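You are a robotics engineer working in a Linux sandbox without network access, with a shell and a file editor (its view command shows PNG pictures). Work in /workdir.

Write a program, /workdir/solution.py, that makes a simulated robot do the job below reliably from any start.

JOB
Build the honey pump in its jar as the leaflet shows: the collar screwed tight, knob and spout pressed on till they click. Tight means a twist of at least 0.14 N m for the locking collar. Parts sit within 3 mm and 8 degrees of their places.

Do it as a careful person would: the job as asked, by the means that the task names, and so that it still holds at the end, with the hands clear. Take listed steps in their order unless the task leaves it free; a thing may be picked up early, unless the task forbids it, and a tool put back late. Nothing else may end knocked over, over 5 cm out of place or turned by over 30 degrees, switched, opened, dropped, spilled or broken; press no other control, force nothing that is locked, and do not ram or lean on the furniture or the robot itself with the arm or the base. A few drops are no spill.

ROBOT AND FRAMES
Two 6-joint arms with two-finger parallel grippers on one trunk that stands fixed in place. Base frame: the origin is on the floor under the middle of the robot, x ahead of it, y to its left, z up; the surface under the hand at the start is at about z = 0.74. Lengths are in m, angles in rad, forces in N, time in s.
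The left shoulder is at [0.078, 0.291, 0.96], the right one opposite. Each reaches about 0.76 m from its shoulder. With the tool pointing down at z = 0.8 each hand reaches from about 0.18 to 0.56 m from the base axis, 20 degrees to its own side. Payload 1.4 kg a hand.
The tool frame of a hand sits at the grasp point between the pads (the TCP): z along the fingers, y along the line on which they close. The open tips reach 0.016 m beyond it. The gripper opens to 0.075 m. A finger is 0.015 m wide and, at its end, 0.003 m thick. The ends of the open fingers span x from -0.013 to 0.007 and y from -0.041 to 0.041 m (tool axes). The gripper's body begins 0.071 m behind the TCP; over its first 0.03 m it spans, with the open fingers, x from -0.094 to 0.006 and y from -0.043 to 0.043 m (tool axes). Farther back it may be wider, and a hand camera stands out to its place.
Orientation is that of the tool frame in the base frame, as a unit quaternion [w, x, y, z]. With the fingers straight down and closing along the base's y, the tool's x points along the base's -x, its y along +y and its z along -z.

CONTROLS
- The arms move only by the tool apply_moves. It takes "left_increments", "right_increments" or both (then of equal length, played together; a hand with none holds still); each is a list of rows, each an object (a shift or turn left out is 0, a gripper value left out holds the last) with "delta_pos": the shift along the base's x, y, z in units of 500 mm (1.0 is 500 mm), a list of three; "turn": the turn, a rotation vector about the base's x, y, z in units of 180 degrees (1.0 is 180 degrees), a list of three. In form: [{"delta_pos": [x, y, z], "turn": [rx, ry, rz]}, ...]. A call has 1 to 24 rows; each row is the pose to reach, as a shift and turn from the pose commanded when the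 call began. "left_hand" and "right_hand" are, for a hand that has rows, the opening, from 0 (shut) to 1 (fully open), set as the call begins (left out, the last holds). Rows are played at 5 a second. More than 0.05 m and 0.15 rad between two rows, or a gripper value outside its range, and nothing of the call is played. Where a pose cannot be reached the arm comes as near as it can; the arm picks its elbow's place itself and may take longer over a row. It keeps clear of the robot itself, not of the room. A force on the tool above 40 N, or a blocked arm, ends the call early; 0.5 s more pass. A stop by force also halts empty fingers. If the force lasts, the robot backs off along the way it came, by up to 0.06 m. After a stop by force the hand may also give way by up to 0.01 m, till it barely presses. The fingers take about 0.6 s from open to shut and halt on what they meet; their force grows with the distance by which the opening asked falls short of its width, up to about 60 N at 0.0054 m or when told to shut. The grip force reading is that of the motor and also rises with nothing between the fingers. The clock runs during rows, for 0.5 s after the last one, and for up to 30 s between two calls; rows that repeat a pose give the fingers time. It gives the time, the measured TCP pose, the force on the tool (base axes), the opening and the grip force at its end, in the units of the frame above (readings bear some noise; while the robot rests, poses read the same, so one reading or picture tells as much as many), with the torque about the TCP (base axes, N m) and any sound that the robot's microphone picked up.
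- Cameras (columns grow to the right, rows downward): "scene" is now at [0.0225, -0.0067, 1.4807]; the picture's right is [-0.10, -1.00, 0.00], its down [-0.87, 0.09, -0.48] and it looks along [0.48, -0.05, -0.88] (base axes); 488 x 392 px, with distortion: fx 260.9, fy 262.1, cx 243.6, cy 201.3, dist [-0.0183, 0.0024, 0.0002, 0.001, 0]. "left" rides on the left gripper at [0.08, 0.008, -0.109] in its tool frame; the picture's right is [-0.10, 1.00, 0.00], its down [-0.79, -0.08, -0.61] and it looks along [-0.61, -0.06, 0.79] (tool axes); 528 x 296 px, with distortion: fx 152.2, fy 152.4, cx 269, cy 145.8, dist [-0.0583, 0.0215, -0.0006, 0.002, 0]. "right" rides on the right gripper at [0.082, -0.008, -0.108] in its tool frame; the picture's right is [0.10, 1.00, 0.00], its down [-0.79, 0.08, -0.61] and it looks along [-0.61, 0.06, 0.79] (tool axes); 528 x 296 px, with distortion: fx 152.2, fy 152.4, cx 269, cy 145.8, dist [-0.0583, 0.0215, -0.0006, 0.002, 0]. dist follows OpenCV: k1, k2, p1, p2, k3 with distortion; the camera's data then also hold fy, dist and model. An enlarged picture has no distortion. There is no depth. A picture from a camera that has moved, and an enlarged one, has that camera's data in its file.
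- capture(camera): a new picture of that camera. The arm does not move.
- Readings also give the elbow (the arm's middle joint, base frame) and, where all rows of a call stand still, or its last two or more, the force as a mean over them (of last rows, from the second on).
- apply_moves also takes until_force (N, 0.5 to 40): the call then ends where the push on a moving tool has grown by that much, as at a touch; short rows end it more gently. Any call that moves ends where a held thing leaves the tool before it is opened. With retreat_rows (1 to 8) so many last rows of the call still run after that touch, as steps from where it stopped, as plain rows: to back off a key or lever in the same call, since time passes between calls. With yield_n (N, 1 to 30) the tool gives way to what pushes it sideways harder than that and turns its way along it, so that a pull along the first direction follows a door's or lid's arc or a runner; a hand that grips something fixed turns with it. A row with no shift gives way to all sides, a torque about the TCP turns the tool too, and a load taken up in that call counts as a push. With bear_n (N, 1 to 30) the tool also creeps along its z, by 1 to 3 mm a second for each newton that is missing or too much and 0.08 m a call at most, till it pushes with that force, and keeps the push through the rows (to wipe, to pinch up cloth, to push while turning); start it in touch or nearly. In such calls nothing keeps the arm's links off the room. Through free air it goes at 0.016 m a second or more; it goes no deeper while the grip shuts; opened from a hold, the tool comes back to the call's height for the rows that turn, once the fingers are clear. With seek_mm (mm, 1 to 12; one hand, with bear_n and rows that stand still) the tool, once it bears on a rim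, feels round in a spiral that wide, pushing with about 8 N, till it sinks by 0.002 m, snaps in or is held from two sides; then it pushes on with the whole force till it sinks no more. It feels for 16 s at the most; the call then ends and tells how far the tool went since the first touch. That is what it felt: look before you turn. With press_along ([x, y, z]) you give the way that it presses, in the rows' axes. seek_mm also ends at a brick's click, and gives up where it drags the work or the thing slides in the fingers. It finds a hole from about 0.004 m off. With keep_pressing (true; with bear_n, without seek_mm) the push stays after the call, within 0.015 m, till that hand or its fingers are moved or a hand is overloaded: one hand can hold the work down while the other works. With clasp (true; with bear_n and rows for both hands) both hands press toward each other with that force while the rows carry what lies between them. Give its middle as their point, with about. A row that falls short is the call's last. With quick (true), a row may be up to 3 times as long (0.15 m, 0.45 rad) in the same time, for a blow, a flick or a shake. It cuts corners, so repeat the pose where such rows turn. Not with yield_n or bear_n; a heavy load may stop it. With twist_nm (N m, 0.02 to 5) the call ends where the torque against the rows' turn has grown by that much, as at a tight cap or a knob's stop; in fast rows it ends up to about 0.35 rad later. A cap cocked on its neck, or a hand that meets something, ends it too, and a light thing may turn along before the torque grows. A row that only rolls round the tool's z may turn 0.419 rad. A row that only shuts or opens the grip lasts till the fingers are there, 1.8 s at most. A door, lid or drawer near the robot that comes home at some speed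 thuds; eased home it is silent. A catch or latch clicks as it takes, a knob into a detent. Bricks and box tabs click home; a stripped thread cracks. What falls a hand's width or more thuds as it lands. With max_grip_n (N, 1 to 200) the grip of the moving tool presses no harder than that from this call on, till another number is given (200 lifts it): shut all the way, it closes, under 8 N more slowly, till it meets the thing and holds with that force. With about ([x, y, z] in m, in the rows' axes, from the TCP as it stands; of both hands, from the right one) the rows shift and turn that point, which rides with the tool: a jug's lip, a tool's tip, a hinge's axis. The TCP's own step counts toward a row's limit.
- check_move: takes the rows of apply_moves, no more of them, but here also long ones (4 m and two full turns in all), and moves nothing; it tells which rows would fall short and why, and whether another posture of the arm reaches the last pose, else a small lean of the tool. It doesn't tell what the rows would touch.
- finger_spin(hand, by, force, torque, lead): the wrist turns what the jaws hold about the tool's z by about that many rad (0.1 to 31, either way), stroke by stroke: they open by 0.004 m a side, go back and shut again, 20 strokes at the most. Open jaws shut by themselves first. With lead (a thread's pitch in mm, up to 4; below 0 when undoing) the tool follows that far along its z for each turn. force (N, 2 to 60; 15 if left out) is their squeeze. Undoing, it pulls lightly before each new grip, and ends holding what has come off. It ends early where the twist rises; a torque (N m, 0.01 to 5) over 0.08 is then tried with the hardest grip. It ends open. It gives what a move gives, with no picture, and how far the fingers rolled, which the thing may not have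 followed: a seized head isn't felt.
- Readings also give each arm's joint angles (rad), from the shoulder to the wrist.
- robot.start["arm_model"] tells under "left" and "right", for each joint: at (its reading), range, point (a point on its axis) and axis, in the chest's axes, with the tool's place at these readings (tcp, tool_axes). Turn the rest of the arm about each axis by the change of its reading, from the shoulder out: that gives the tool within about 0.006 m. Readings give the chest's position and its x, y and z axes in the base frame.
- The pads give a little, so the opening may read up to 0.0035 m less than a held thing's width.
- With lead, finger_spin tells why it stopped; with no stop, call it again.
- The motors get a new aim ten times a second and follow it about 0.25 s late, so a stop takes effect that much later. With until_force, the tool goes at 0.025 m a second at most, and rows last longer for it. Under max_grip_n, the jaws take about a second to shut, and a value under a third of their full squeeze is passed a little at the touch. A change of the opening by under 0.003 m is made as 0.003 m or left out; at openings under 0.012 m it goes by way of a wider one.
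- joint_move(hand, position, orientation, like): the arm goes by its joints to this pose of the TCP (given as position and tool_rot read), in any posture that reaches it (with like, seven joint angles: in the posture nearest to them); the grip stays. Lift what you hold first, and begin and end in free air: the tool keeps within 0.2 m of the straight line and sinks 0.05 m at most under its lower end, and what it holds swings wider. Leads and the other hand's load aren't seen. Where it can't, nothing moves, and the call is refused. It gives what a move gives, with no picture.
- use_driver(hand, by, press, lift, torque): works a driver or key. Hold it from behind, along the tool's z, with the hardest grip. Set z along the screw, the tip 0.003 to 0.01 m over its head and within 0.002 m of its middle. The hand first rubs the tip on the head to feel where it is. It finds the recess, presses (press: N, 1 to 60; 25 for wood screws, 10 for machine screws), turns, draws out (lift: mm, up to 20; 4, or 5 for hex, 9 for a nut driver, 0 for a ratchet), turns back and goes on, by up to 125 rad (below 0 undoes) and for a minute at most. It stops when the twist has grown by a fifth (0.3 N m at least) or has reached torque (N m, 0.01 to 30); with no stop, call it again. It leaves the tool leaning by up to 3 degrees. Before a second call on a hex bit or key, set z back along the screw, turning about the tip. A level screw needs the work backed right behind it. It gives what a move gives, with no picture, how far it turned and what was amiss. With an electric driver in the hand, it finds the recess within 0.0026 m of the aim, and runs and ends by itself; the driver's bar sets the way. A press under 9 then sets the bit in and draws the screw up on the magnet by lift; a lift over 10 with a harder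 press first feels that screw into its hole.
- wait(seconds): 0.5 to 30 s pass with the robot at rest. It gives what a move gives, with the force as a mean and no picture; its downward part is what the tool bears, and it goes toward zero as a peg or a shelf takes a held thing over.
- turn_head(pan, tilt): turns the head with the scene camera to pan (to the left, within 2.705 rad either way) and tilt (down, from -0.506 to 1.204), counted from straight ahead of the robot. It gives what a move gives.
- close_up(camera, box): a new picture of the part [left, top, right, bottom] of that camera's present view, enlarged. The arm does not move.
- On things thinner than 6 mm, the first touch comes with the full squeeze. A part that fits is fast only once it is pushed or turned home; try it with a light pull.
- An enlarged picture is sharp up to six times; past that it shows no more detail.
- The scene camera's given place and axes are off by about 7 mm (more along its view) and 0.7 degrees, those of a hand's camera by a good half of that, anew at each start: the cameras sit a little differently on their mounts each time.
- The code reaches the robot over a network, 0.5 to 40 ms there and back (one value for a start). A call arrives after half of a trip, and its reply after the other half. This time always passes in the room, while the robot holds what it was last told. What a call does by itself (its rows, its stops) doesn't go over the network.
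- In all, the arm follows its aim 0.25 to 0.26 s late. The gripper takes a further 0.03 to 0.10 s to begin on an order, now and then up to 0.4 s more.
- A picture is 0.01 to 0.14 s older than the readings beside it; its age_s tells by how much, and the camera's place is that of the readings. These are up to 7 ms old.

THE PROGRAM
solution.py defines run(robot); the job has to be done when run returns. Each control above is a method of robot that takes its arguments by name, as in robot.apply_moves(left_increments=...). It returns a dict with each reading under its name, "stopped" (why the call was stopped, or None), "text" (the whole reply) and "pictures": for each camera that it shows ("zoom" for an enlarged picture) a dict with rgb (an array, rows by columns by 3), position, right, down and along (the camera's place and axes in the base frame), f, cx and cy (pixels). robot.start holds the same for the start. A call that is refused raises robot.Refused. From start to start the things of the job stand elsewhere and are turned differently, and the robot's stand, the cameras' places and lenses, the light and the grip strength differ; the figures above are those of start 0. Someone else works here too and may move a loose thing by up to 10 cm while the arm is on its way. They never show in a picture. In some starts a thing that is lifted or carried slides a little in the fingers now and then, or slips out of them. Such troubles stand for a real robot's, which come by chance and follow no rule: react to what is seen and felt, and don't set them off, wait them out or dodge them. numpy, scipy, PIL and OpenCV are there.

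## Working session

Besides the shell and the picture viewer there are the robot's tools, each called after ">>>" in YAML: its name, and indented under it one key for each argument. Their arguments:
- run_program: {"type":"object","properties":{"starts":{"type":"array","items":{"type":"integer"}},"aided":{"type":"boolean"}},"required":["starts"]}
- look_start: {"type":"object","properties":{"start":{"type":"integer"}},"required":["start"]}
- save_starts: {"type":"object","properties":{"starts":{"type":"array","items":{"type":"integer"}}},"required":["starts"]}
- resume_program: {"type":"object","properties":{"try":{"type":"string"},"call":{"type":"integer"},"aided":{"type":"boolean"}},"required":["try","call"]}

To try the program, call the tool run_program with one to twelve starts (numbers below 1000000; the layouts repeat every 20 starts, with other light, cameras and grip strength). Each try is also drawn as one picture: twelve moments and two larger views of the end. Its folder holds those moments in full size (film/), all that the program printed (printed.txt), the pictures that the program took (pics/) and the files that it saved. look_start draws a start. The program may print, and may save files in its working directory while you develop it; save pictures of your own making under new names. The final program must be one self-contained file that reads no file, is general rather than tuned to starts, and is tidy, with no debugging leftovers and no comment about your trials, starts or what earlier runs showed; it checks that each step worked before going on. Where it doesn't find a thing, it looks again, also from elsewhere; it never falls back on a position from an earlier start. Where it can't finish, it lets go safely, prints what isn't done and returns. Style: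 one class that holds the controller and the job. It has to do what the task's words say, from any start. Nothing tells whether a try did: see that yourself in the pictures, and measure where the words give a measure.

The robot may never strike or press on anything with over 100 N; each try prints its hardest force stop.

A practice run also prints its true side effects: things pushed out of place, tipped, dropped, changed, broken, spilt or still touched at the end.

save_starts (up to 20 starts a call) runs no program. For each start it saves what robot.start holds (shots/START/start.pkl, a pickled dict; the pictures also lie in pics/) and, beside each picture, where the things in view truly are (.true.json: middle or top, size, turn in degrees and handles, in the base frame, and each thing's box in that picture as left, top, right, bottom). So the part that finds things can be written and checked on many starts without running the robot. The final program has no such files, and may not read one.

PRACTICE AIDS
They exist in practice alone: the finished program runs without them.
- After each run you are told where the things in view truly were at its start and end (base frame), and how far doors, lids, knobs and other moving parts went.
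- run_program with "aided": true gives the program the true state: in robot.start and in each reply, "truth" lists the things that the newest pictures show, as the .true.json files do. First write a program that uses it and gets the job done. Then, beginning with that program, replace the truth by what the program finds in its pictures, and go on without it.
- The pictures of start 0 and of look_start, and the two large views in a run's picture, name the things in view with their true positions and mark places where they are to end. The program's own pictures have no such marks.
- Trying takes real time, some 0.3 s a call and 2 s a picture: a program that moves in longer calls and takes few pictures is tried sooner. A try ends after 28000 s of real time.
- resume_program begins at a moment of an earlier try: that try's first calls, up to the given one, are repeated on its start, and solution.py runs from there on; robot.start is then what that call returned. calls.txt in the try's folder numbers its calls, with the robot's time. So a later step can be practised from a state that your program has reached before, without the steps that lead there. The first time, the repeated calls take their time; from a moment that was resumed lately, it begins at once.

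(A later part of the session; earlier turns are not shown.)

```bash
cd /workdir; ls -R runs/003_start1 | head -60; head -c 3500 runs/003_start1/printed.txt; cat runs/003_start1/calls.txt
```

```text
runs/003_start1:
calls.txt
film
film.png
pics
printed.txt
solution.py

runs/003_start1/film:
00_0s.png
01_0s.png
02_0s.png
03_3s.png
04_3s.png
05_3s.png
06_3s.png
07_3s.png
08_3s.png
09_3s.png
10_3s.png
11_3s.png

runs/003_start1/pics:
000_left.json
000_left.png
000_right.json
000_right.png
000_scene.json
000_scene.png
002_scene.json
002_scene.png
003_zoom.json
003_zoom.png
004_zoom.json
004_zoom.png
005_zoom.json
005_zoom.png
006_zoom.json
006_zoom.png
007_zoom.json
007_zoom.png
008_zoom.json
008_zoom.png
009_zoom.json
009_zoom.png
010_zoom.json
010_zoom.png
011_zoom.json
011_zoom.png
012_zoom.json
012_zoom.png
time_s: 3.0
left_position: [0.2513, 0.4994, 1.0193]
left_tool_rot: [-0.001, -0.003, 1.0, 0.011]
left_wrist_force: [-0.9, -0.5, -0.5]
left_ft_torque: [0.02, -0.01, 0.03]
left_width: 0.0751
left_grasp_force: 0.0
left_joint angles: [-0.693, 0.138, 0.0, 1.524, 1.468, 1.588, -0.688]
left_elbow: [0.1032, 0.3359, 1.222]
right_position: [0.2493, -0.5004, 1.0196]
right_tool_rot: [0.0, 0.0, 1.0, 0.0]
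right_wrist_force: [-1.1, 2.0, -1.1]
right_ft_torque: [-0.05, -0.02, 0.01]
right_width: 0.0751
right_grasp_force: 0.2
right_joint angles: [-0.71, 0.147, 0.0, 1.511, 1.485, 1.569, -0.71]
right_elbow: [0.1039, -0.338, 1.221]
left joints allow a turn about the tool's z of: [1.396, -2.967]
right joints allow a turn about the tool's z of: [2.967, -1.222]
chest position: [0.0002, -0.0, 0.96]
chest axes: [[1.0, 0.0, 0.0], [0.0, 1.0, 0.0], [0.0, 0.0, 1.0]]
head pan, tilt: [-0.093, 1.004]
dict_keys(['stopped', 'text', 'time_s', 'left_position', 'left_tool_rot', 'left_wrist_force', 'left_ft_torque', 'left_width', 'left_grasp_force', 'left_joint angles', 'left_elbow', 'right_position', 'right_tool_rot', 'right_wrist_force', 'right_ft_torque', 'right_width', 'right_grasp_force', 'right_joint angles', 'right_elbow', "left joints allow a turn about the tool's z of", "right joints allow a turn about the tool's z of", 'chest position', 'chest axes', 'head pan, tilt', 'truth', 'pictures']) dict_keys([])
taken
3.54 times; it has an f, cx and cy of its own (392, 488, 3) {'position': array([ 0.0275, -0.0068,  1.4857]), 'right': array([-0.092 , -0.9958,  0.    ]), 'down': array([-0.8395,  0.0775, -0.5378]), 'along': array([ 0.5355, -0.0495, -0.8431]), 'f': 897.9, 'cx': 266.1, 'cy': 537.1, 'age_s': 0.032}
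7.43 times; it has an f, cx and cy of its own (392, 488, 3) {'position': array([ 0.0275, -0.0067,  1.4857]), 'right': array([-0.092 , -0.9958,  0.    ]), 'down': array([-0.8395,  0.0775, -0.5378]), 'along': array([ 0.5355, -0.0495, -0.8431]), 'f': 1887.5, 'cx': 514.9, 'cy': 1098.5, 'age_s': 0.048}
7.46 times; it has an f, cx and cy of its own (392, 488, 3) {'position': array([ 0.0275, -0.0068,  1.4857]), 'right': array([-0.092 , -0.9958,  0.    ]), 'down': array([-0.8395,  0.0775, -0.5378]), 'along': array([ 0.5355, -0.0495, -0.8431]), 'f': 1894.9, 'cx': 64.8, 'cy': 1101.4, 'age_s': 0.032}
7.46 times; it has an f, cx and cy of its own (392, 488, 3) {'position': array([ 0.0275, -0.0068,  1.4857]), 'right': array([-0.092 , -0.9958,  0.    ]), 'down': array([-0.8395,  0.0775, -0.5378]), 'along': array([ 0.5355, -0.0495, -0.8431]), 'f': 1894.9, 'cx': 515.0, 'cy': 802.0, 'age_s': 0.038}
7.48 times; it has an f, cx and cy of its own (392, 488, 3) {'position': array([ 0.0275, -0.0068,  1.4857]), 'right': array([-0.092 , -0.9958,  0.    ]), 'down': array([-0.8395,  0.0775, -0.5378]), 'along': array([ 0.5355, -0.0495, -0.8431]), 'f': 1899.7, 'cx': 65.0, 'cy': 802.9, 'age_s': 0.021}
3.92 times; it has an f, cx and cy of its own (392, 488, 3) {'position': array([ 0.0275, -0.0068,  1.4857]), 'right': array([-0.092 , -0.9958,  0.    ]), 'down': array([-0.8395,  0.0775, -0.5378]), 'along': array([ 0.5355, -0.0495, -0.8431]), 'f': 995.9, 'cx': 376.4, 'cy': 279.2, 'age_s': 0.028}
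6.55 times; it has an f, cx and cy of its own (392, 488, 3) {'position': array([ 0.0275, -0.0068,  1.4857]), 'right': array([-0.0919, -0.9958,  0.    ]), 'down': array([-0.8395,  0.0775, -0.5378]), 'along': array([ 0.5355, -0.0494, -0.8431]), 'f': 1662.7, 'cx': 169.2, 'cy': 399.9, 'age_s': 0.045}
4.36 times; it1 3.0 s apply_moves
2 3.0 s capture
3 3.0 s close_up
4 3.1 s close_up
5 3.1 s close_up
6 3.2 s close_up
7 3.2 s close_up
8 3.3 s close_up
9 3.3 s close_up
10 3.4 s close_up
11 3.4 s close_up
12 3.4 s close_up
```

View /workdir/runs/003_start1/film.png

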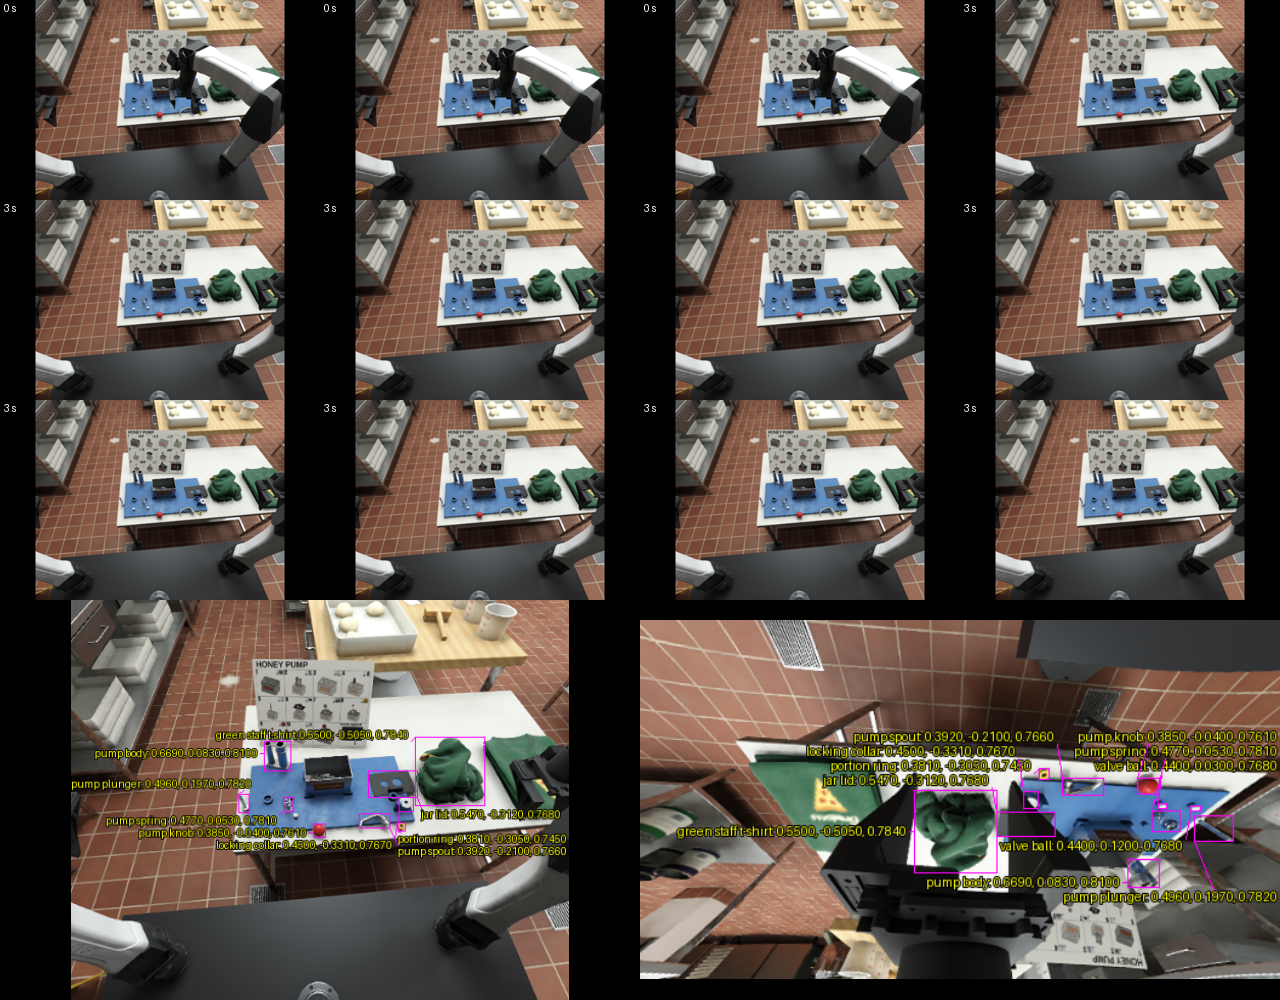

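```bash
cd /workdir; cat > mont.py <<'E'
import sys,cv2,numpy as np
def mont(files,out,cols=2,scale=1.0,label=True):
    ims=[cv2.imread(f) if isinstance(f,str) else f for f in files]
    ims=[cv2.resize(i,None,fx=scale,fy=scale,interpolation=cv2.INTER_CUBIC if scale>1 else cv2.INTER_AREA) for i in ims]
    h=max(i.shape[0] for i in ims); w=max(i.shape[1] for i in ims)
    rows=(len(ims)+cols-1)//cols
    M=np.zeros((rows*h,cols*w,3),np.uint8)
    for k,i in enumerate(ims):
        r,c=divmod(k,cols); M[r*h:r*h+i.shape[0],c*w:c*w+i.shape[1]]=i
        if label and isinstance(files[k],str): cv2.putText(M,files[k].split('/')[-1][:-4],(c*w+3,r*h+14),0,0.45,(0,255,255),1)
    cv2.imwrite(out,M)
if __name__=='__main__':
    mont(sys.argv[4:],sys.argv[1],int(sys.argv[2]),float(sys.argv[3]))
E
P=runs/003_start1/pics; python3 mont.py /tmp/a.png 2 1.6 $P/00{4,5,6,7}_zoom.png; python3 mont.py /tmp/b.png 3 1.2 $P/{003,008,009,010,011,012}_zoom.png
```

```text
(no output)
```

View /tmp/a.png

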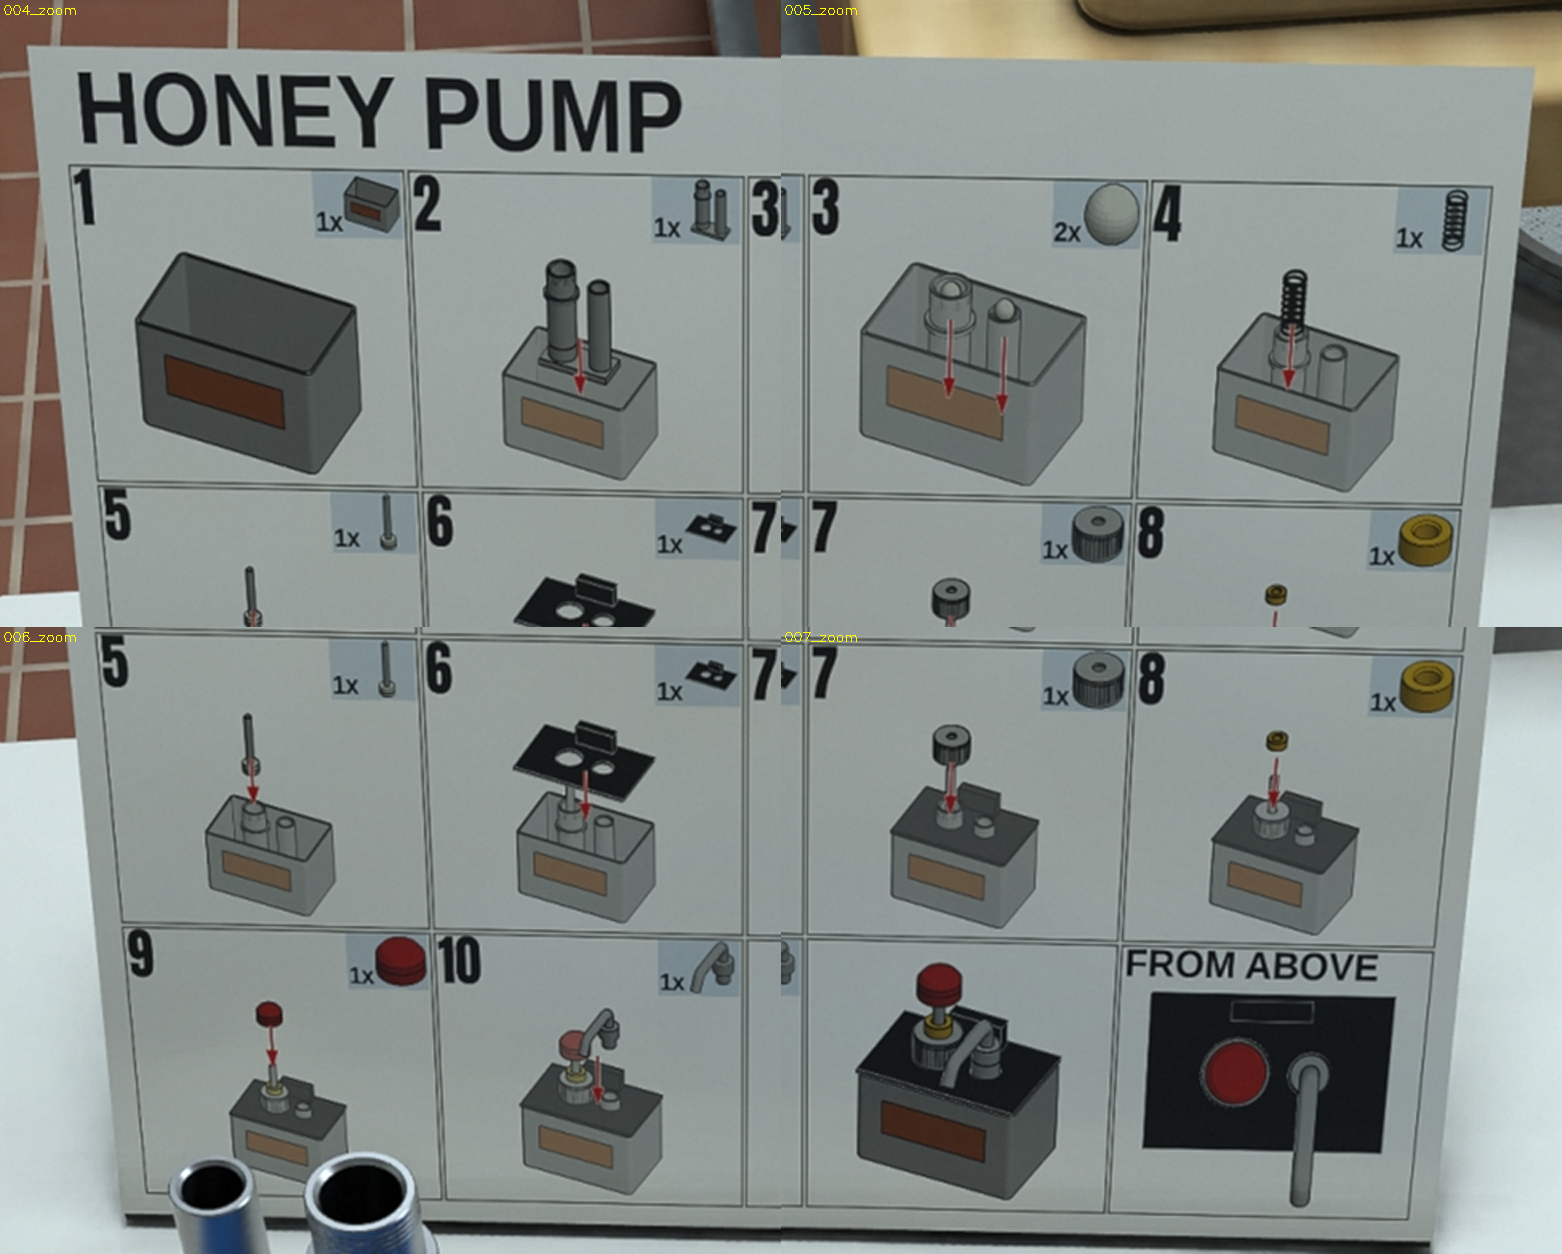

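View /tmp/b.png

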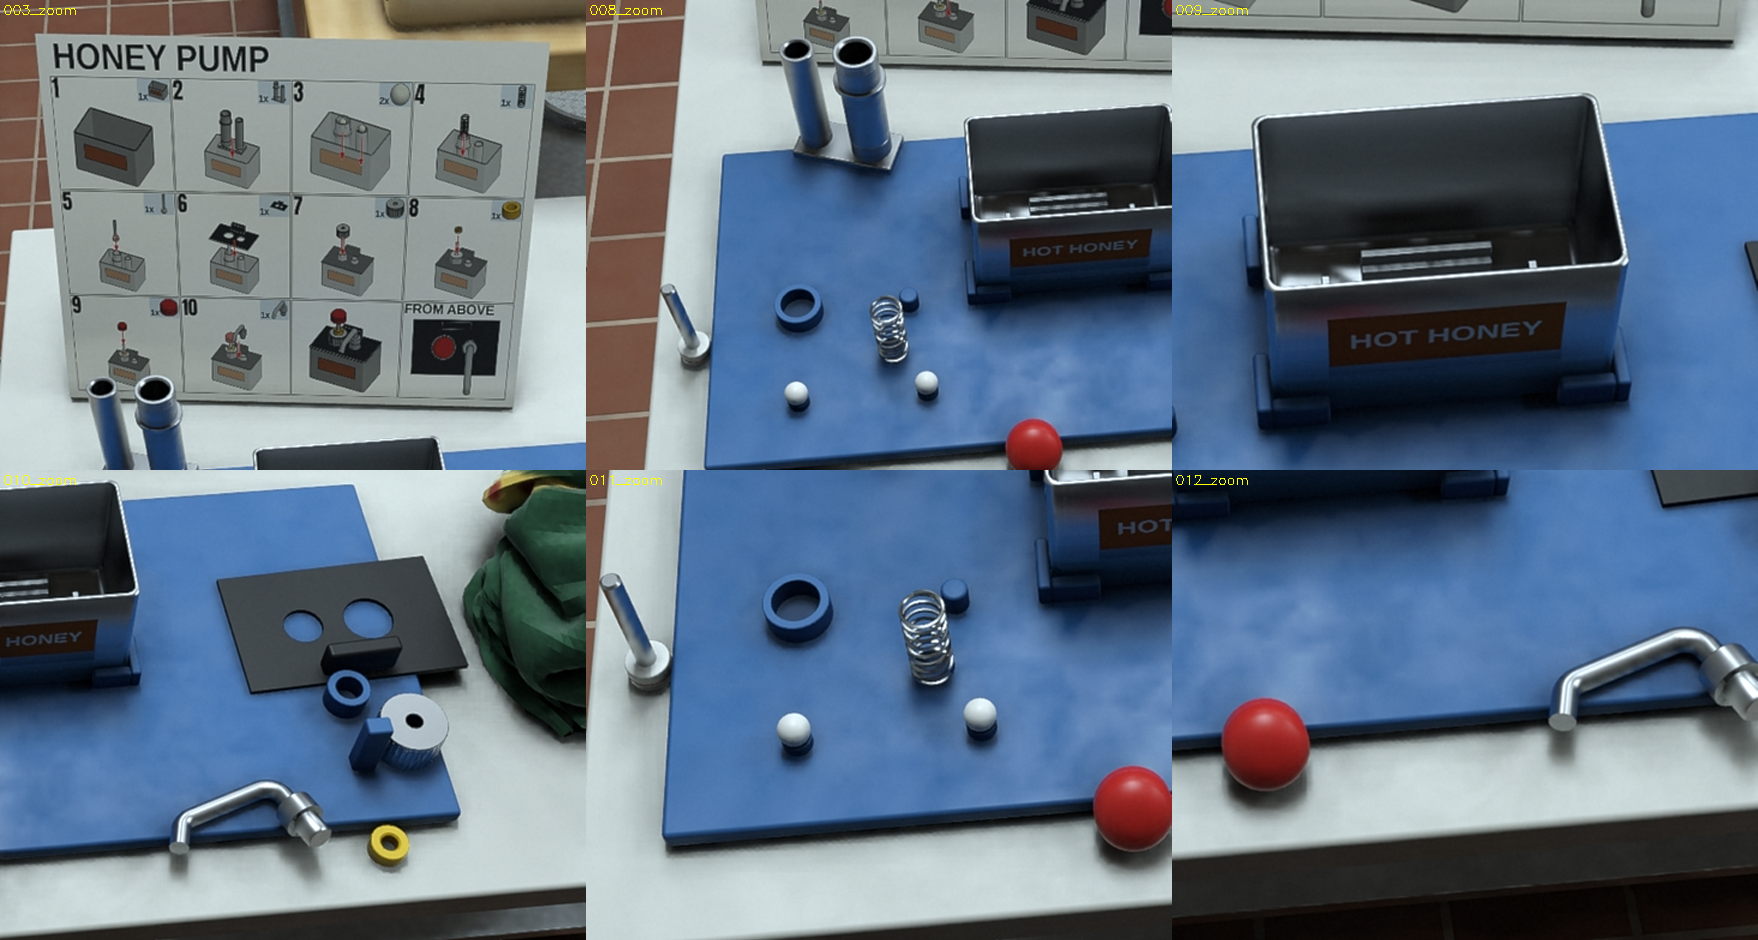

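>>> save_starts:
  starts: [20,21,22,24,25,28]

```text
shots/20: start.pkl, pics/000_scene.true.json, pics/000_right.true.json, pics/000_left.true.json
shots/21: start.pkl, pics/000_scene.true.json, pics/000_right.true.json, pics/000_left.true.json
shots/22: start.pkl, pics/000_scene.true.json, pics/000_right.true.json, pics/000_left.true.json
shots/24: start.pkl, pics/000_scene.true.json, pics/000_right.true.json, pics/000_left.true.json
shots/25: start.pkl, pics/000_scene.true.json, pics/000_right.true.json, pics/000_left.true.json
shots/28: start.pkl, pics/000_scene.true.json, pics/000_right.true.json, pics/000_left.true.json
```

```bash
cd /workdir
cat > kin0.py <<'E'
import pickle,numpy as np
from scipy.spatial.transform import Rotation as Ro
np.set_printoptions(precision=4,suppress=True,linewidth=160)
for s in [0,1,5,10]:
  d=pickle.load(open(f'shots/{s}/start.pkl','rb'))
  for h in ['left','right']:
    m=d['arm_model'][h]
    at=np.array(m['at']); P=np.array(m['point']); A=np.array(m['axis']); tcp=np.array(m['tcp']); X=np.array(m['tool_axes'])
    q0=np.array([0,0,0,np.pi/2,0,np.pi/2,0])
    for j in range(7):
        if j==2: continue
        R=Ro.from_rotvec(A[j]/np.linalg.norm(A[j])*(q0[j]-at[j])).as_matrix()
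        p=P[j].copy()
        P[j+1:]=(P[j+1:]-p)@R.T+p; A[j+1:]=A[j+1:]@R.T; tcp=R@(tcp-p)+p; X=X@R.T
    print(s,h,P[[0,1,3,4,5,6]].ravel(),tcp)
    if s==0: print(A,X)
E
python3 kin0.py
```

```text
0 left [ 0.06    0.3    -0.0409  0.08    0.2999  0.      0.0799  0.3     0.264   0.325   0.3     0.324   0.399   0.3     0.3635  0.4343  0.3     0.324 ] [0.5653 0.3    0.2801]
[[ 0.      0.     -1.    ]
 [-0.0001  1.      0.    ]
 [ 0.      0.      0.    ]
 [-0.0001  1.     -0.    ]
 [-0.0001  1.     -0.    ]
 [-0.0001 -0.      1.    ]
 [-1.      0.     -0.    ]] [[ 0.     -0.     -1.    ]
 [ 0.0001  1.     -0.    ]
 [ 1.     -0.      0.    ]]
0 right [ 0.06   -0.3    -0.0409  0.08   -0.3    -0.      0.0799 -0.3     0.264   0.3251 -0.3     0.324   0.3991 -0.3     0.3635  0.4344 -0.2999  0.324 ] [ 0.5653 -0.2999  0.28  ]
[[ 0.      0.      1.    ]
 [-0.0001  1.      0.    ]
 [ 0.      0.      0.    ]
 [-0.0001  1.     -0.    ]
 [-0.0001  1.     -0.    ]
 [ 0.0001  0.     -1.    ]
 [ 1.      0.      0.0001]] [[ 0.0001  0.     -1.    ]
 [-0.0001  1.      0.    ]
 [ 1.      0.      0.0001]]
1 left [ 0.06    0.3    -0.0409  0.08    0.3     0.      0.08    0.3     0.264   0.325   0.3     0.324   0.399   0.3     0.3635  0.4343  0.3     0.324 ] [0.5653 0.3    0.28  ]
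1 right [ 0.06   -0.3    -0.0409  0.08   -0.3    -0.      0.08   -0.2999  0.264   0.325  -0.2999  0.324   0.3989 -0.3     0.3634  0.4343 -0.3     0.324 ] [ 0.5652 -0.3001  0.2801]
5 left [ 0.06    0.3    -0.0409  0.08    0.3     0.      0.08    0.3     0.264   0.325   0.3     0.324   0.399   0.3     0.3635  0.4342  0.3     0.324 ] [0.5652 0.3001 0.28  ]
5 right [ 0.06   -0.3    -0.0409  0.08   -0.3     0.      0.08   -0.3     0.264   0.325  -0.2999  0.324   0.3989 -0.2999  0.3635  0.4343 -0.3     0.324 ] [ 0.5652 -0.3     0.28  ]
10 left [ 0.06    0.3    -0.0409  0.08    0.3     0.      0.08    0.3     0.264   0.325   0.2999  0.324   0.3989  0.2999  0.3635  0.4343  0.3     0.324 ] [0.5652 0.3    0.28  ]
10 right [ 0.06   -0.3    -0.0409  0.08   -0.2999  0.      0.08   -0.3     0.264   0.325  -0.3     0.324   0.399  -0.3     0.3635  0.4343 -0.3     0.324 ] [ 0.5652 -0.3     0.2799]
```

```bash
cd /workdir; python3 - <<'E'
import json,pickle
for s in [20,21,22,24,25,28]:
    T={}
    for c in ['scene','left','right']:
        for t in json.load(open(f'shots/{s}/pics/000_{c}.true.json'))['things']:
            T[t['name']]=t
    d=pickle.load(open(f'shots/{s}/start.pkl','rb'))
    p=d['pictures']
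    print(s,d['left_position'],[(k.split()[-1],T[k].get('centre'),T[k].get('yaw'),T[k].get('tilt')) for k in sorted(T) if 'shirt' not in k and 'ball' not in k and 'board' not in k])
    print('   ',p['scene']['position'],p['scene']['f'],p['scene']['rgb'].shape,p['left']['f'],p['left']['cx'],p['left']['dist'],p['left']['rgb'].shape)
E
python3 mont.py /tmp/a.png 5 0.75 $(for s in $(seq 0 19); do echo shots/$s/pics/000_scene.png; done)
```

```text
20 [0.3139, 0.1141, 0.9974] [('jar', [0.465, -0.035, 0.799], -90.0, 0), ('lid', [0.53, -0.26, 0.768], -83.0, 0), ('collar', [0.426, -0.319, 0.761], 44.0, 27), ('ring', [0.316, -0.119, 0.759], 73.0, 0), ('body', [0.565, 0.084, 0.81], 104.0, 0), ('plunger', [0.459, 0.147, 0.796], -19.0, 0), ('spout', [0.281, 0.003, 0.757], 167.0, 81), ('spring', [0.398, 0.25, 0.767], -44.0, 0)]
    [ 0.0226 -0.0076  1.4808] 229.1 (392, 488, 3) 152.2 269.0 [-0.0583  0.0215 -0.0006  0.002   0.    ] (296, 528, 3)
21 [0.2681, 0.4538, 1.0137] [('jar', [0.565, -0.085, 0.799], -90.0, 0), ('lid', [0.547, -0.312, 0.768], 93.0, 0), ('collar', [0.45, -0.331, 0.767], -20.0, 0), ('ring', [0.381, -0.305, 0.745], 59.0, 0), ('body', [0.669, 0.083, 0.81], 71.0, 0), ('knob', [0.385, -0.04, 0.761], -153.0, 41), ('plunger', [0.496, 0.197, 0.782], 69.0, 0), ('spout', [0.392, -0.21, 0.766], 19.0, 105), ('spring', [0.477, 0.053, 0.781], 20.0, 0)]
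    [ 0.0252 -0.0041  1.483 ] 248.1 (392, 488, 3) 152.2 269.0 [-0.0583  0.0215 -0.0006  0.002   0.    ] (296, 528, 3)
22 [0.2841, 0.1787, 0.9959] [('jar', [0.565, 0.015, 0.799], -90.0, 0), ('lid', [0.639, -0.198, 0.768], -26.0, 0), ('collar', [0.705, -0.007, 0.753], -107.0, 0), ('ring', [0.524, -0.216, 0.759], -84.0, 0), ('body', [0.559, 0.221, 0.81], -114.0, 0), ('knob', [0.385, 0.033, 0.761], -26.0, 39), ('plunger', [0.403, 0.265, 0.796], -58.0, 0), ('spout', [0.471, 0.006, 0.766], 18.0, 105), ('spring', [0.705, 0.209, 0.751], -91.0, 90)]
    [0.0283 0.0032 1.4861] 226.5 (392, 488, 3) 152.2 269.0 [-0.0583  0.0215 -0.0006  0.002   0.    ] (296, 528, 3)
24 [0.2831, 0.4356, 0.9937] [('jar', [0.515, -0.135, 0.799], -90.0, 0), ('lid', [0.55, -0.31, 0.768], -90.0, 0), ('collar', [0.641, -0.246, 0.761], 117.0, 25), ('ring', [0.325, -0.159, 0.745], 28.0, 0), ('body', [0.695, 0.123, 0.759], 128.0, 90), ('knob', [0.371, -0.097, 0.766], 16.0, 0), ('plunger', [0.55, -0.032, 0.796], -107.0, 0), ('spout', [0.438, -0.345, 0.766], 122.0, 105), ('spring', [0.427, 0.047, 0.781], -79.0, 0)]
    [ 0.0231 -0.0096  1.4816] 239.9 (392, 488, 3) 152.2 269.0 [-0.0583  0.0215 -0.0006  0.002   0.    ] (296, 528, 3)
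25 [0.3002, 0.2547, 0.9961] [('jar', [0.565, 0.065, 0.799], -90.0, 0), ('lid', [0.6, -0.11, 0.768], -90.0, 0), ('collar', [0.386, -0.206, 0.76], -30.0, 23), ('ring', [0.47, -0.222, 0.745], -41.0, 0), ('body', [0.618, 0.223, 0.81], 170.0, 0), ('knob', [0.407, 0.131, 0.766], -49.0, 0), ('plunger', [0.467, 0.233, 0.796], -36.0, 0), ('spout', [0.475, -0.106, 0.766], -57.0, 105), ('spring', [0.691, 0.233, 0.767], 13.0, 0)]
    [0.0275 0.0026 1.4854] 228.0 (392, 488, 3) 152.2 269.0 [-0.0583  0.0215 -0.0006  0.002   0.    ] (296, 528, 3)
28 [0.2542, 0.0889, 0.9987] [('jar', [0.465, -0.135, 0.799], -90.0, 0), ('lid', [0.539, -0.349, 0.768], -137.0, 0), ('collar', [0.262, -0.302, 0.762], 84.0, 90), ('body', [0.477, 0.077, 0.81], 14.0, 0), ('knob', [0.588, -0.146, 0.76], -22.0, 32), ('plunger', [0.409, 0.154, 0.782], 155.0, 0), ('spout', [0.317, -0.387, 0.761], -50.0, 91), ('spring', [0.314, 0.025, 0.781], -135.0, 0)]
    [ 0.0245 -0.0152  1.4838] 203.0 (392, 488, 3) 152.2 269.0 [-0.0583  0.0215 -0.0006  0.002   0.    ] (296, 528, 3)
```

View /tmp/a.png

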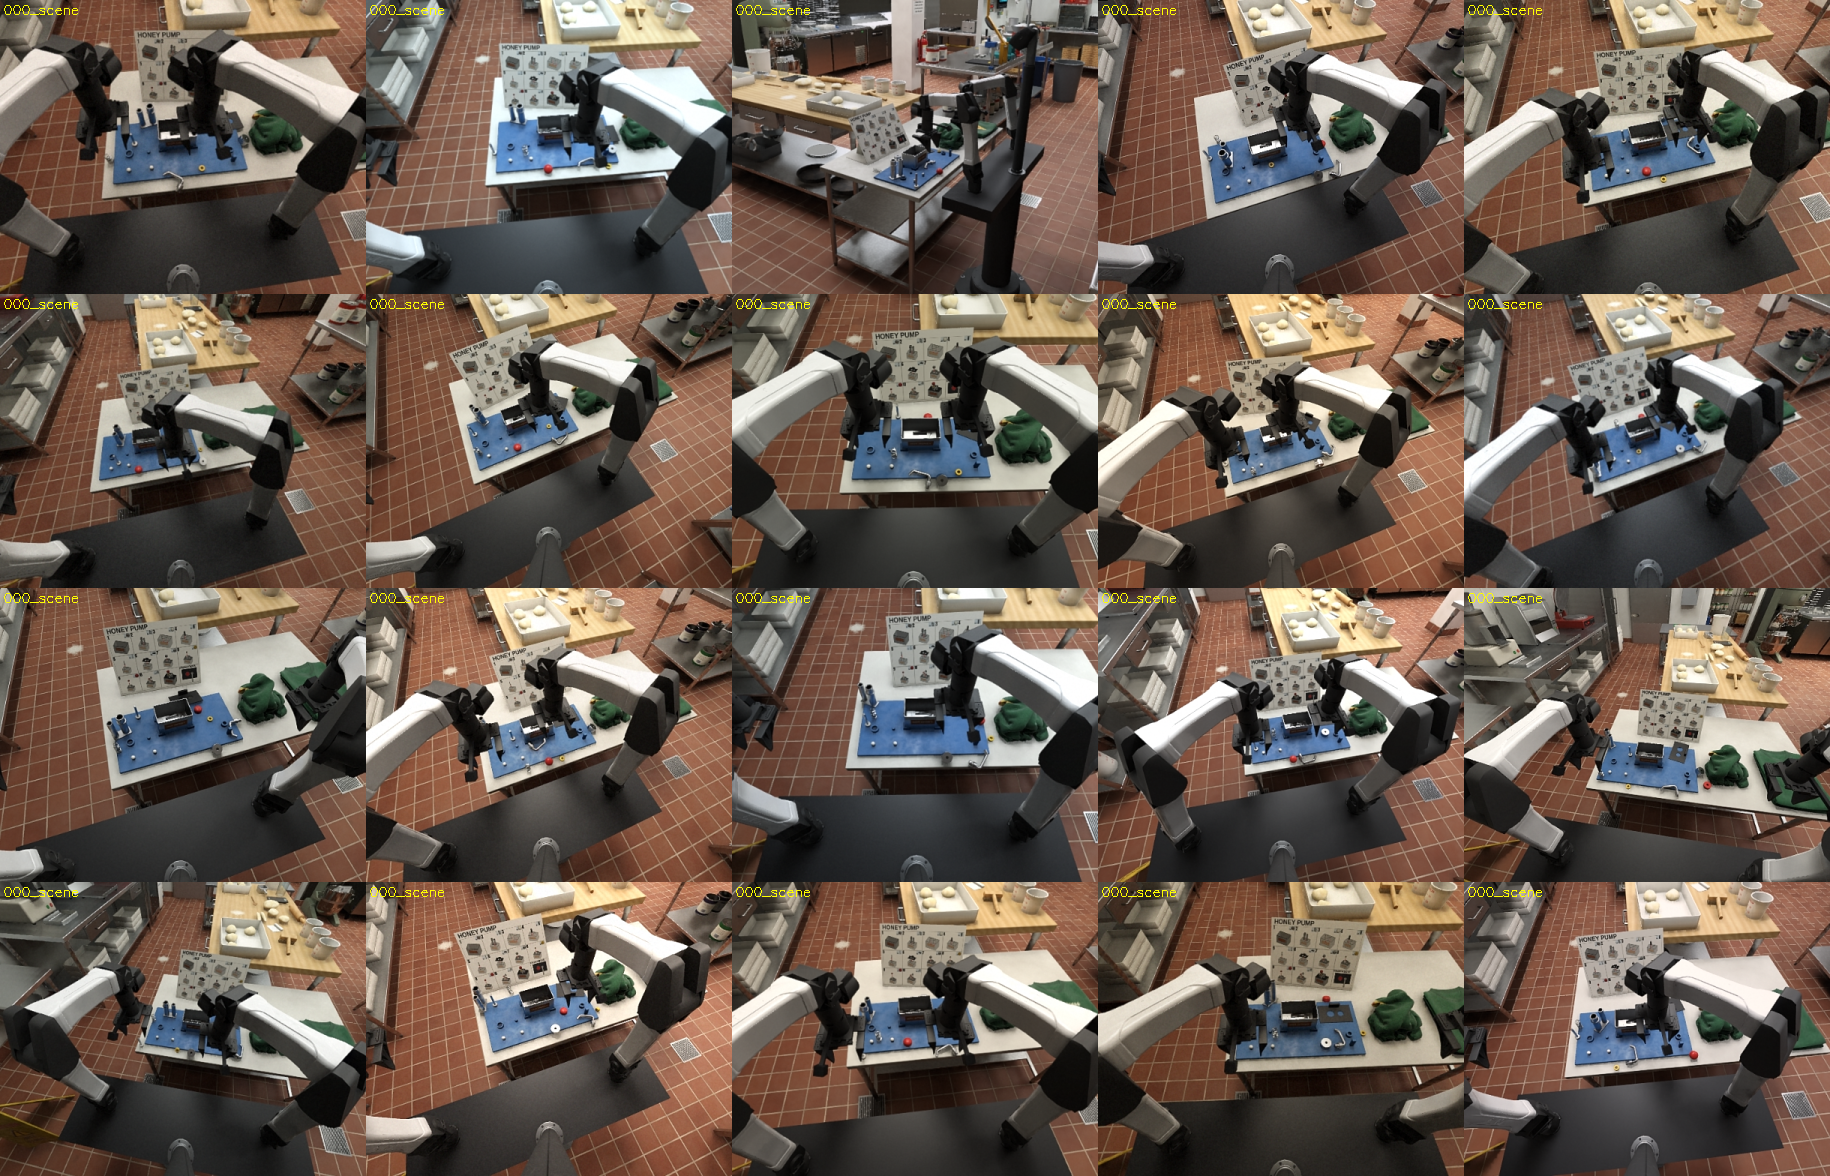

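>>> save_starts:
  starts: [23,26,27,29,30,31,32,33,34,35,36,37,38,39,42,62,82,102,122,142]

```text
shots/23: start.pkl, pics/000_scene.true.json, pics/000_right.true.json, pics/000_left.true.json
shots/26: start.pkl, pics/000_scene.true.json, pics/000_right.true.json, pics/000_left.true.json
shots/27: start.pkl, pics/000_scene.true.json, pics/000_right.true.json, pics/000_left.true.json
shots/29: start.pkl, pics/000_scene.true.json, pics/000_right.true.json, pics/000_left.true.json
shots/30: start.pkl, pics/000_scene.true.json, pics/000_right.true.json, pics/000_left.true.json
shots/31: start.pkl, pics/000_scene.true.json, pics/000_right.true.json, pics/000_left.true.json
shots/32: start.pkl, pics/000_scene.true.json, pics/000_right.true.json, pics/000_left.true.json
shots/33: start.pkl, pics/000_scene.true.json, pics/000_right.true.json, pics/000_left.true.json
shots/34: start.pkl, pics/000_scene.true.json, pics/000_right.true.json, pics/000_left.true.json
shots/35: start.pkl, pics/000_scene.true.json, pics/000_right.true.json, pics/000_left.true.json
shots/36: start.pkl, pics/000_scene.true.json, pics/000_right.true.json, pics/000_left.true.json
shots/37: start.pkl, pics/000_scene.true.json, pics/000_right.true.json, pics/000_left.true.json
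shots/38: start.pkl, pics/000_scene.true.json, pics/000_right.true.json, pics/000_left.true.json
shots/39: start.pkl, pics/000_scene.true.json, pics/000_right.true.json, pics/000_left.true.json
shots/42: start.pkl, pics/000_scene.true.json, pics/000_right.true.json, pics/000_left.true.json
shots/62: start.pkl, pics/000_scene.true.json, pics/000_right.true.json, pics/000_left.true.json
shots/82: start.pkl, pics/000_scene.true.json, pics/000_right.true.json, pics/000_left.true.json
shots/102: start.pkl, pics/000_scene.true.json, pics/000_right.true.json, pics/000_left.true.json
shots/122: start.pkl, pics/000_scene.true.json, pics/000_right.true.json, pics/000_left.true.json
shots/142: start.pkl, pics/000_scene.true.json, pics/000_right.true.json, pics/000_left.true.json
```

>>> save_starts:
  starts: [40,41,43,44,45,46,47,48,49,50,51,52,53,54,55,56,57,58,59,60]

```text
shots/40: start.pkl, pics/000_scene.true.json, pics/000_right.true.json, pics/000_left.true.json
shots/41: start.pkl, pics/000_scene.true.json, pics/000_right.true.json, pics/000_left.true.json
shots/43: start.pkl, pics/000_scene.true.json, pics/000_right.true.json, pics/000_left.true.json
shots/44: start.pkl, pics/000_scene.true.json, pics/000_right.true.json, pics/000_left.true.json
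shots/45: start.pkl, pics/000_scene.true.json, pics/000_right.true.json, pics/000_left.true.json
shots/46: start.pkl, pics/000_scene.true.json, pics/000_right.true.json, pics/000_left.true.json
shots/47: start.pkl, pics/000_scene.true.json, pics/000_right.true.json, pics/000_left.true.json
shots/48: start.pkl, pics/000_scene.true.json, pics/000_right.true.json, pics/000_left.true.json
shots/49: start.pkl, pics/000_scene.true.json, pics/000_right.true.json, pics/000_left.true.json
shots/50: start.pkl, pics/000_scene.true.json, pics/000_right.true.json, pics/000_left.true.json
shots/51: start.pkl, pics/000_scene.true.json, pics/000_right.true.json, pics/000_left.true.json
shots/52: start.pkl, pics/000_scene.true.json, pics/000_right.true.json, pics/000_left.true.json
shots/53: start.pkl, pics/000_scene.true.json, pics/000_right.true.json, pics/000_left.true.json
shots/54: start.pkl, pics/000_scene.true.json, pics/000_right.true.json, pics/000_left.true.json
shots/55: start.pkl, pics/000_scene.true.json, pics/000_right.true.json, pics/000_left.true.json
shots/56: start.pkl, pics/000_scene.true.json, pics/000_right.true.json, pics/000_left.true.json
shots/57: start.pkl, pics/000_scene.true.json, pics/000_right.true.json, pics/000_left.true.json
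shots/58: start.pkl, pics/000_scene.true.json, pics/000_right.true.json, pics/000_left.true.json
shots/59: start.pkl, pics/000_scene.true.json, pics/000_right.true.json, pics/000_left.true.json
shots/60: start.pkl, pics/000_scene.true.json, pics/000_right.true.json, pics/000_left.true.json
```

```bash
cd /workdir; python3 - <<'E'
import json,pickle,os
for s in sorted(map(int,os.listdir('shots'))):
    d=pickle.load(open(f'shots/{s}/start.pkl','rb'))
    p=d['pictures']
    if d.get('head pan, tilt') is None or s in(0,14): print(s,list(p),p['scene']['position'],p['scene']['along'],p['scene']['f'],p['scene']['rgb'].shape,d.get('head pan, tilt'))
print([round(pickle.load(open(f'shots/{s}/start.pkl','rb'))['pictures']['scene']['f']) for s in sorted(map(int,os.listdir('shots')))])
print(set((str(p['f']),str(p['cx']),str(p['dist'])) for s in os.listdir('shots') for k,p in pickle.load(open(f'shots/{s}/start.pkl','rb'))['pictures'].items() if k!='scene'))
E
```

```text
0 ['scene', 'right', 'left'] [ 0.0225 -0.0067  1.4807] [ 0.4757 -0.0463 -0.8784] 260.9 (392, 488, 3) [-0.096, 1.072]
2 ['scene', 'right', 'left'] [-0.5406  1.8308  1.7545] [ 0.4768 -0.7913 -0.3829] 518.9 (392, 488, 3) None
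14 ['scene', 'right', 'left'] [0.0385 0.0108 1.5001] [ 0.6751  0.0867 -0.7326] 202.2 (392, 488, 3) [0.127, 0.822]
43 ['scene', 'right', 'left'] [-0.6813  1.1249  2.0256] [ 0.5592 -0.6071 -0.5646] 518.9 (392, 488, 3) None
46 ['scene', 'right', 'left'] [-0.5909  1.7235  1.7142] [ 0.4509 -0.8094 -0.3762] 518.9 (392, 488, 3) None
55 ['scene', 'right', 'left'] [-0.6808  1.8175  1.8967] [ 0.48   -0.7672 -0.4254] 518.9 (392, 488, 3) None
57 ['scene', 'right', 'left'] [0.2699 0.6765 1.9578] [ 0.1978 -0.5532 -0.8092] 518.9 (392, 488, 3) None
[261, 254, 519, 233, 256, 203, 215, 263, 207, 224, 261, 211, 262, 201, 202, 201, 227, 263, 258, 231, 229, 248, 226, 208, 240, 228, 203, 257, 203, 215, 246, 241, 198, 236, 236, 235, 227, 202, 248, 204, 194, 204, 223, 519, 200, 216, 519, 208, 251, 194, 245, 206, 194, 234, 246, 519, 220, 519, 252, 230, 195, 230, 247, 209, 243, 220]
{('152.2', '269.0', '[-0.0583  0.0215 -0.0006  0.002   0.    ]')}
```

```bash
mkdir -p /workdir/dev; cd /workdir; cat > dev/rb.py <<'E'
import numpy as np, pickle, time
from scipy.spatial.transform import Rotation as Ro
np.set_printoptions(precision=4,suppress=True,linewidth=170)
def rv(v): return Ro.from_rotvec(v).as_matrix()
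def lg(R): return Ro.from_matrix(R).as_rotvec()
def pose(R=None,p=(0,0,0)):
    T=np.eye(4); T[:3,3]=p
    if R is not None: T[:3,:3]=R
    return T
def inv(T): return pose(T[:3,:3].T,-T[:3,:3].T@T[:3,3])
def tool(p,az=0,tilt=0,roll=0):
    az,tilt,roll=np.radians([az,tilt,roll])
    return pose(rv([0,0,az])@rv([0,np.pi-tilt,0])@rv([0,0,roll]),p)
def rd(r,h):
    w,x,y,z=r[h+'_tool_rot']; return pose(Ro.from_quat([x,y,z,w]).as_matrix(),r[h+'_position'])
SIDE={'left':1,'right':-1}
def canon(h,a):
    s=SIDE[h]; return np.array([-s*a[0],a[1],a[3],a[4],s*(a[5]-np.pi/2),-s*a[6]])
def fk(h,q):
    T=pose(rv([0,0,q[0]]),[0.06,0.3*SIDE[h],0.96])@pose(rv([0,q[1],0]),[0.02,0,0])@pose(rv([0,q[2]-np.pi/2,0]),[0,0,0.264])@pose(rv([0,q[3],0]),[0.245,0,0.06])@pose(rv([0,0,q[4]]),[0.074,0,0])@pose(rv([q[5],0,0]))
    return T@pose(rv([0,np.pi/2,0]),[0.1663,0,-0.044])
def ik(h,T):
    R=T[:3,:3]; p5=T[:3,3]-R@[0.044,0,0.1663]-[0.06,0.3*SIDE[h],0.96]
    q1=np.arctan2(p5[1],p5[0]); Rz=rv([0,0,-q1]); R=Rz@R; p5=Rz@p5
    z=R[:,2]; pit=np.arctan2(-z[2],z[0]); q5=np.arcsin(z[1])
    if pit<-np.pi/2: pit+=2*np.pi
    r,hh=p5[0]-0.02-0.074*np.cos(pit),p5[2]+0.074*np.sin(pit)
    a,b=0.264,np.hypot(.245,.06); c=(r*r+hh*hh-a*a-b*b)/(2*a*b)
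    if abs(c)>1: return None
    e=np.arccos(c); q2=np.arctan2(r,hh)-np.arctan2(b*np.sin(e),a+b*np.cos(e)); q3=e+np.arctan2(.06,.245)
    q4=pit-(q2+q3-np.pi/2)
    M=(rv([0,pit,0])@rv([0,0,q5])).T@R; q6=np.arctan2(M[2,1],M[1,1])
    return np.array([q1,q2,q3,q4,q5,q6])
def okq(q): return q is not None and -1.5<q[1]<2.0 and q[2]<3.0 and abs(q[3])<1.5 and abs(q[4])<1.5 and abs(q[5])<2.03
class Dev:
    def __init__(s,robot):
        s.r=robot; s.last=robot.start; s.cmd={h:rd(robot.start,h) for h in SIDE}; s.log=[]
        s.log.append(('start',robot.start))
    def go(s,step=0.03,astep=0.1,hold=0,kw={},**tg):
        n=1;D={}
        for h,T in tg.items():
            dp=T[:3,3]-s.cmd[h][:3,3]; dr=lg(T[:3,:3]@s.cmd[h][:3,:3].T); D[h]=(dp,dr)
            n=max(n,int(np.ceil(np.linalg.norm(dp)/step)),int(np.ceil(np.linalg.norm(dr)/astep)))
        k=0
        while k<n:
            m=min(n-k,24-hold)
            a={h+'_increments':[{'delta_pos':list(map(float,dp*min(i+1,m)/n/0.5)),'turn':list(map(float,dr*min(i+1,m)/n/np.pi))} for i in range(m+(hold if k+m==n else 0))] for h,(dp,dr) in D.items()}
            r=s.r.apply_moves(**a,**kw); k+=m; s.last=r
            if r['stopped']: print('STOPPED',r['stopped']); break
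        for h,T in tg.items(): s.cmd[h]=T.copy()
        s.log.append(('go',{h:T for h,T in tg.items()},r))
        return r
    def err(s,h):
        T=rd(s.last,h); return 1000*(T[:3,3]-s.cmd[h][:3,3]),np.degrees(lg(T[:3,:3]@s.cmd[h][:3,:3].T))
    def cap(s,c,tag=''):
        r=s.r.capture(camera=c); p=r['pictures'][c]; s.log.append(('pic',c,tag,p,{k:v for k,v in s.last.items() if k!='pictures'},r.get('truth'))); s.__dict__['p_'+c]=p; return p
    def zoom(s,c,box,tag=''):
        r=s.r.close_up(camera=c,box=[int(b) for b in box]); p=r['pictures']['zoom']; s.log.append(('pic',c,tag,p,{k:v for k,v in s.last.items() if k!='pictures'},r.get('truth'))); return p
    def zoomat(s,c,P,rad,tag=''):
        p=s.__dict__['p_'+c]; d=np.array(P)-p['position']; z=d@p['along']
        u,v=p['cx']+p['f']*(d@p['right'])/z,p['cy']+p['f']*(d@p['down'])/z; H,W=p['rgb'].shape[:2]
        hh=min(max(p['f']*rad/z,H/12),H/2); w=hh*W/H
        u=np.clip(u,w,W-w); v=np.clip(v,hh,H-hh)
        return s.zoom(c,[u-w,v-hh,u+w,v+hh],tag)
    def save(s): pickle.dump(s.log,open('log.pkl','wb'))
E
cat > solution.py <<'E'
import sys,os; sys.path.insert(0,'/workdir/dev')
from rb import *
def run(robot):
    print(os.getcwd(),os.cpu_count(),[a for a in dir(robot) if not a.startswith('_')])
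    d=Dev(robot); t=time.time()
    for h in SIDE: print(fk(h,canon(h,robot.start[h+'_joint angles']))-rd(robot.start,h), ik(h,rd(robot.start,h))-canon(h,robot.start[h+'_joint angles']))
    d.go(left=tool([0.35,0.12,1.0],-90,90),right=tool([0.3,-0.35,1.02],0,0))
    print(d.last['text'])
    d.cap('scene'); d.zoomat('scene',[0.35,0.2,1.0],0.13)
    d.go(right=tool([0.45,-0.15,0.99],90,50)); print(d.err('right'))
    d.cap('right'); d.zoomat('right',[0.35,0.16,0.98],0.1)
    d.cap('left')
    d.go(left=tool([0.38,0.12,1.0],-90,90,-90)); print(d.err('left'))
    d.cap('scene'); d.zoomat('scene',[0.38,0.2,1.0],0.13);d.zoomat('scene',[0.38,0.15,1.0],0.05)
    d.cap('right'); d.zoomat('right',[0.38,0.16,0.98],0.1)
    d.go(left=tool([0.3,0.12,1.0],-90,90,90)); print(d.err('left'))
    d.cap('scene'); d.zoomat('scene',[0.3,0.2,1.0],0.13)
    d.go(left=tool([0.35,0.2,0.95],-20,30,0),right=tool([0.3,-0.4,1.02],0,0)); print(d.err('left'))
    d.cap('left'); d.zoomat('left',rd(d.last,'left')[:3,3],0.04)
    for w in (0.5,0.2,0.0):
        d.go(left=d.cmd['left'],hold=3,kw=dict(left_hand=w)); print(d.last['left_width'],d.last['left_grasp_force'])
        d.cap('left'); d.zoomat('left',rd(d.last,'left')[:3,3],0.03)
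    # small steps
    for ax in range(3):
        for k in [1,1,1,1,1,1,-1,-1,-1,-1,-1,-1]:
            T=d.cmd['left'].copy(); T[ax,3]+=0.0005*k; d.go(left=T); print(ax,k,*d.err('left'),d.last['left_wrist_force'],d.last['left_ft_torque'])
    print(time.time()-t)
    d.save()
E
```

```text
(no output)
```

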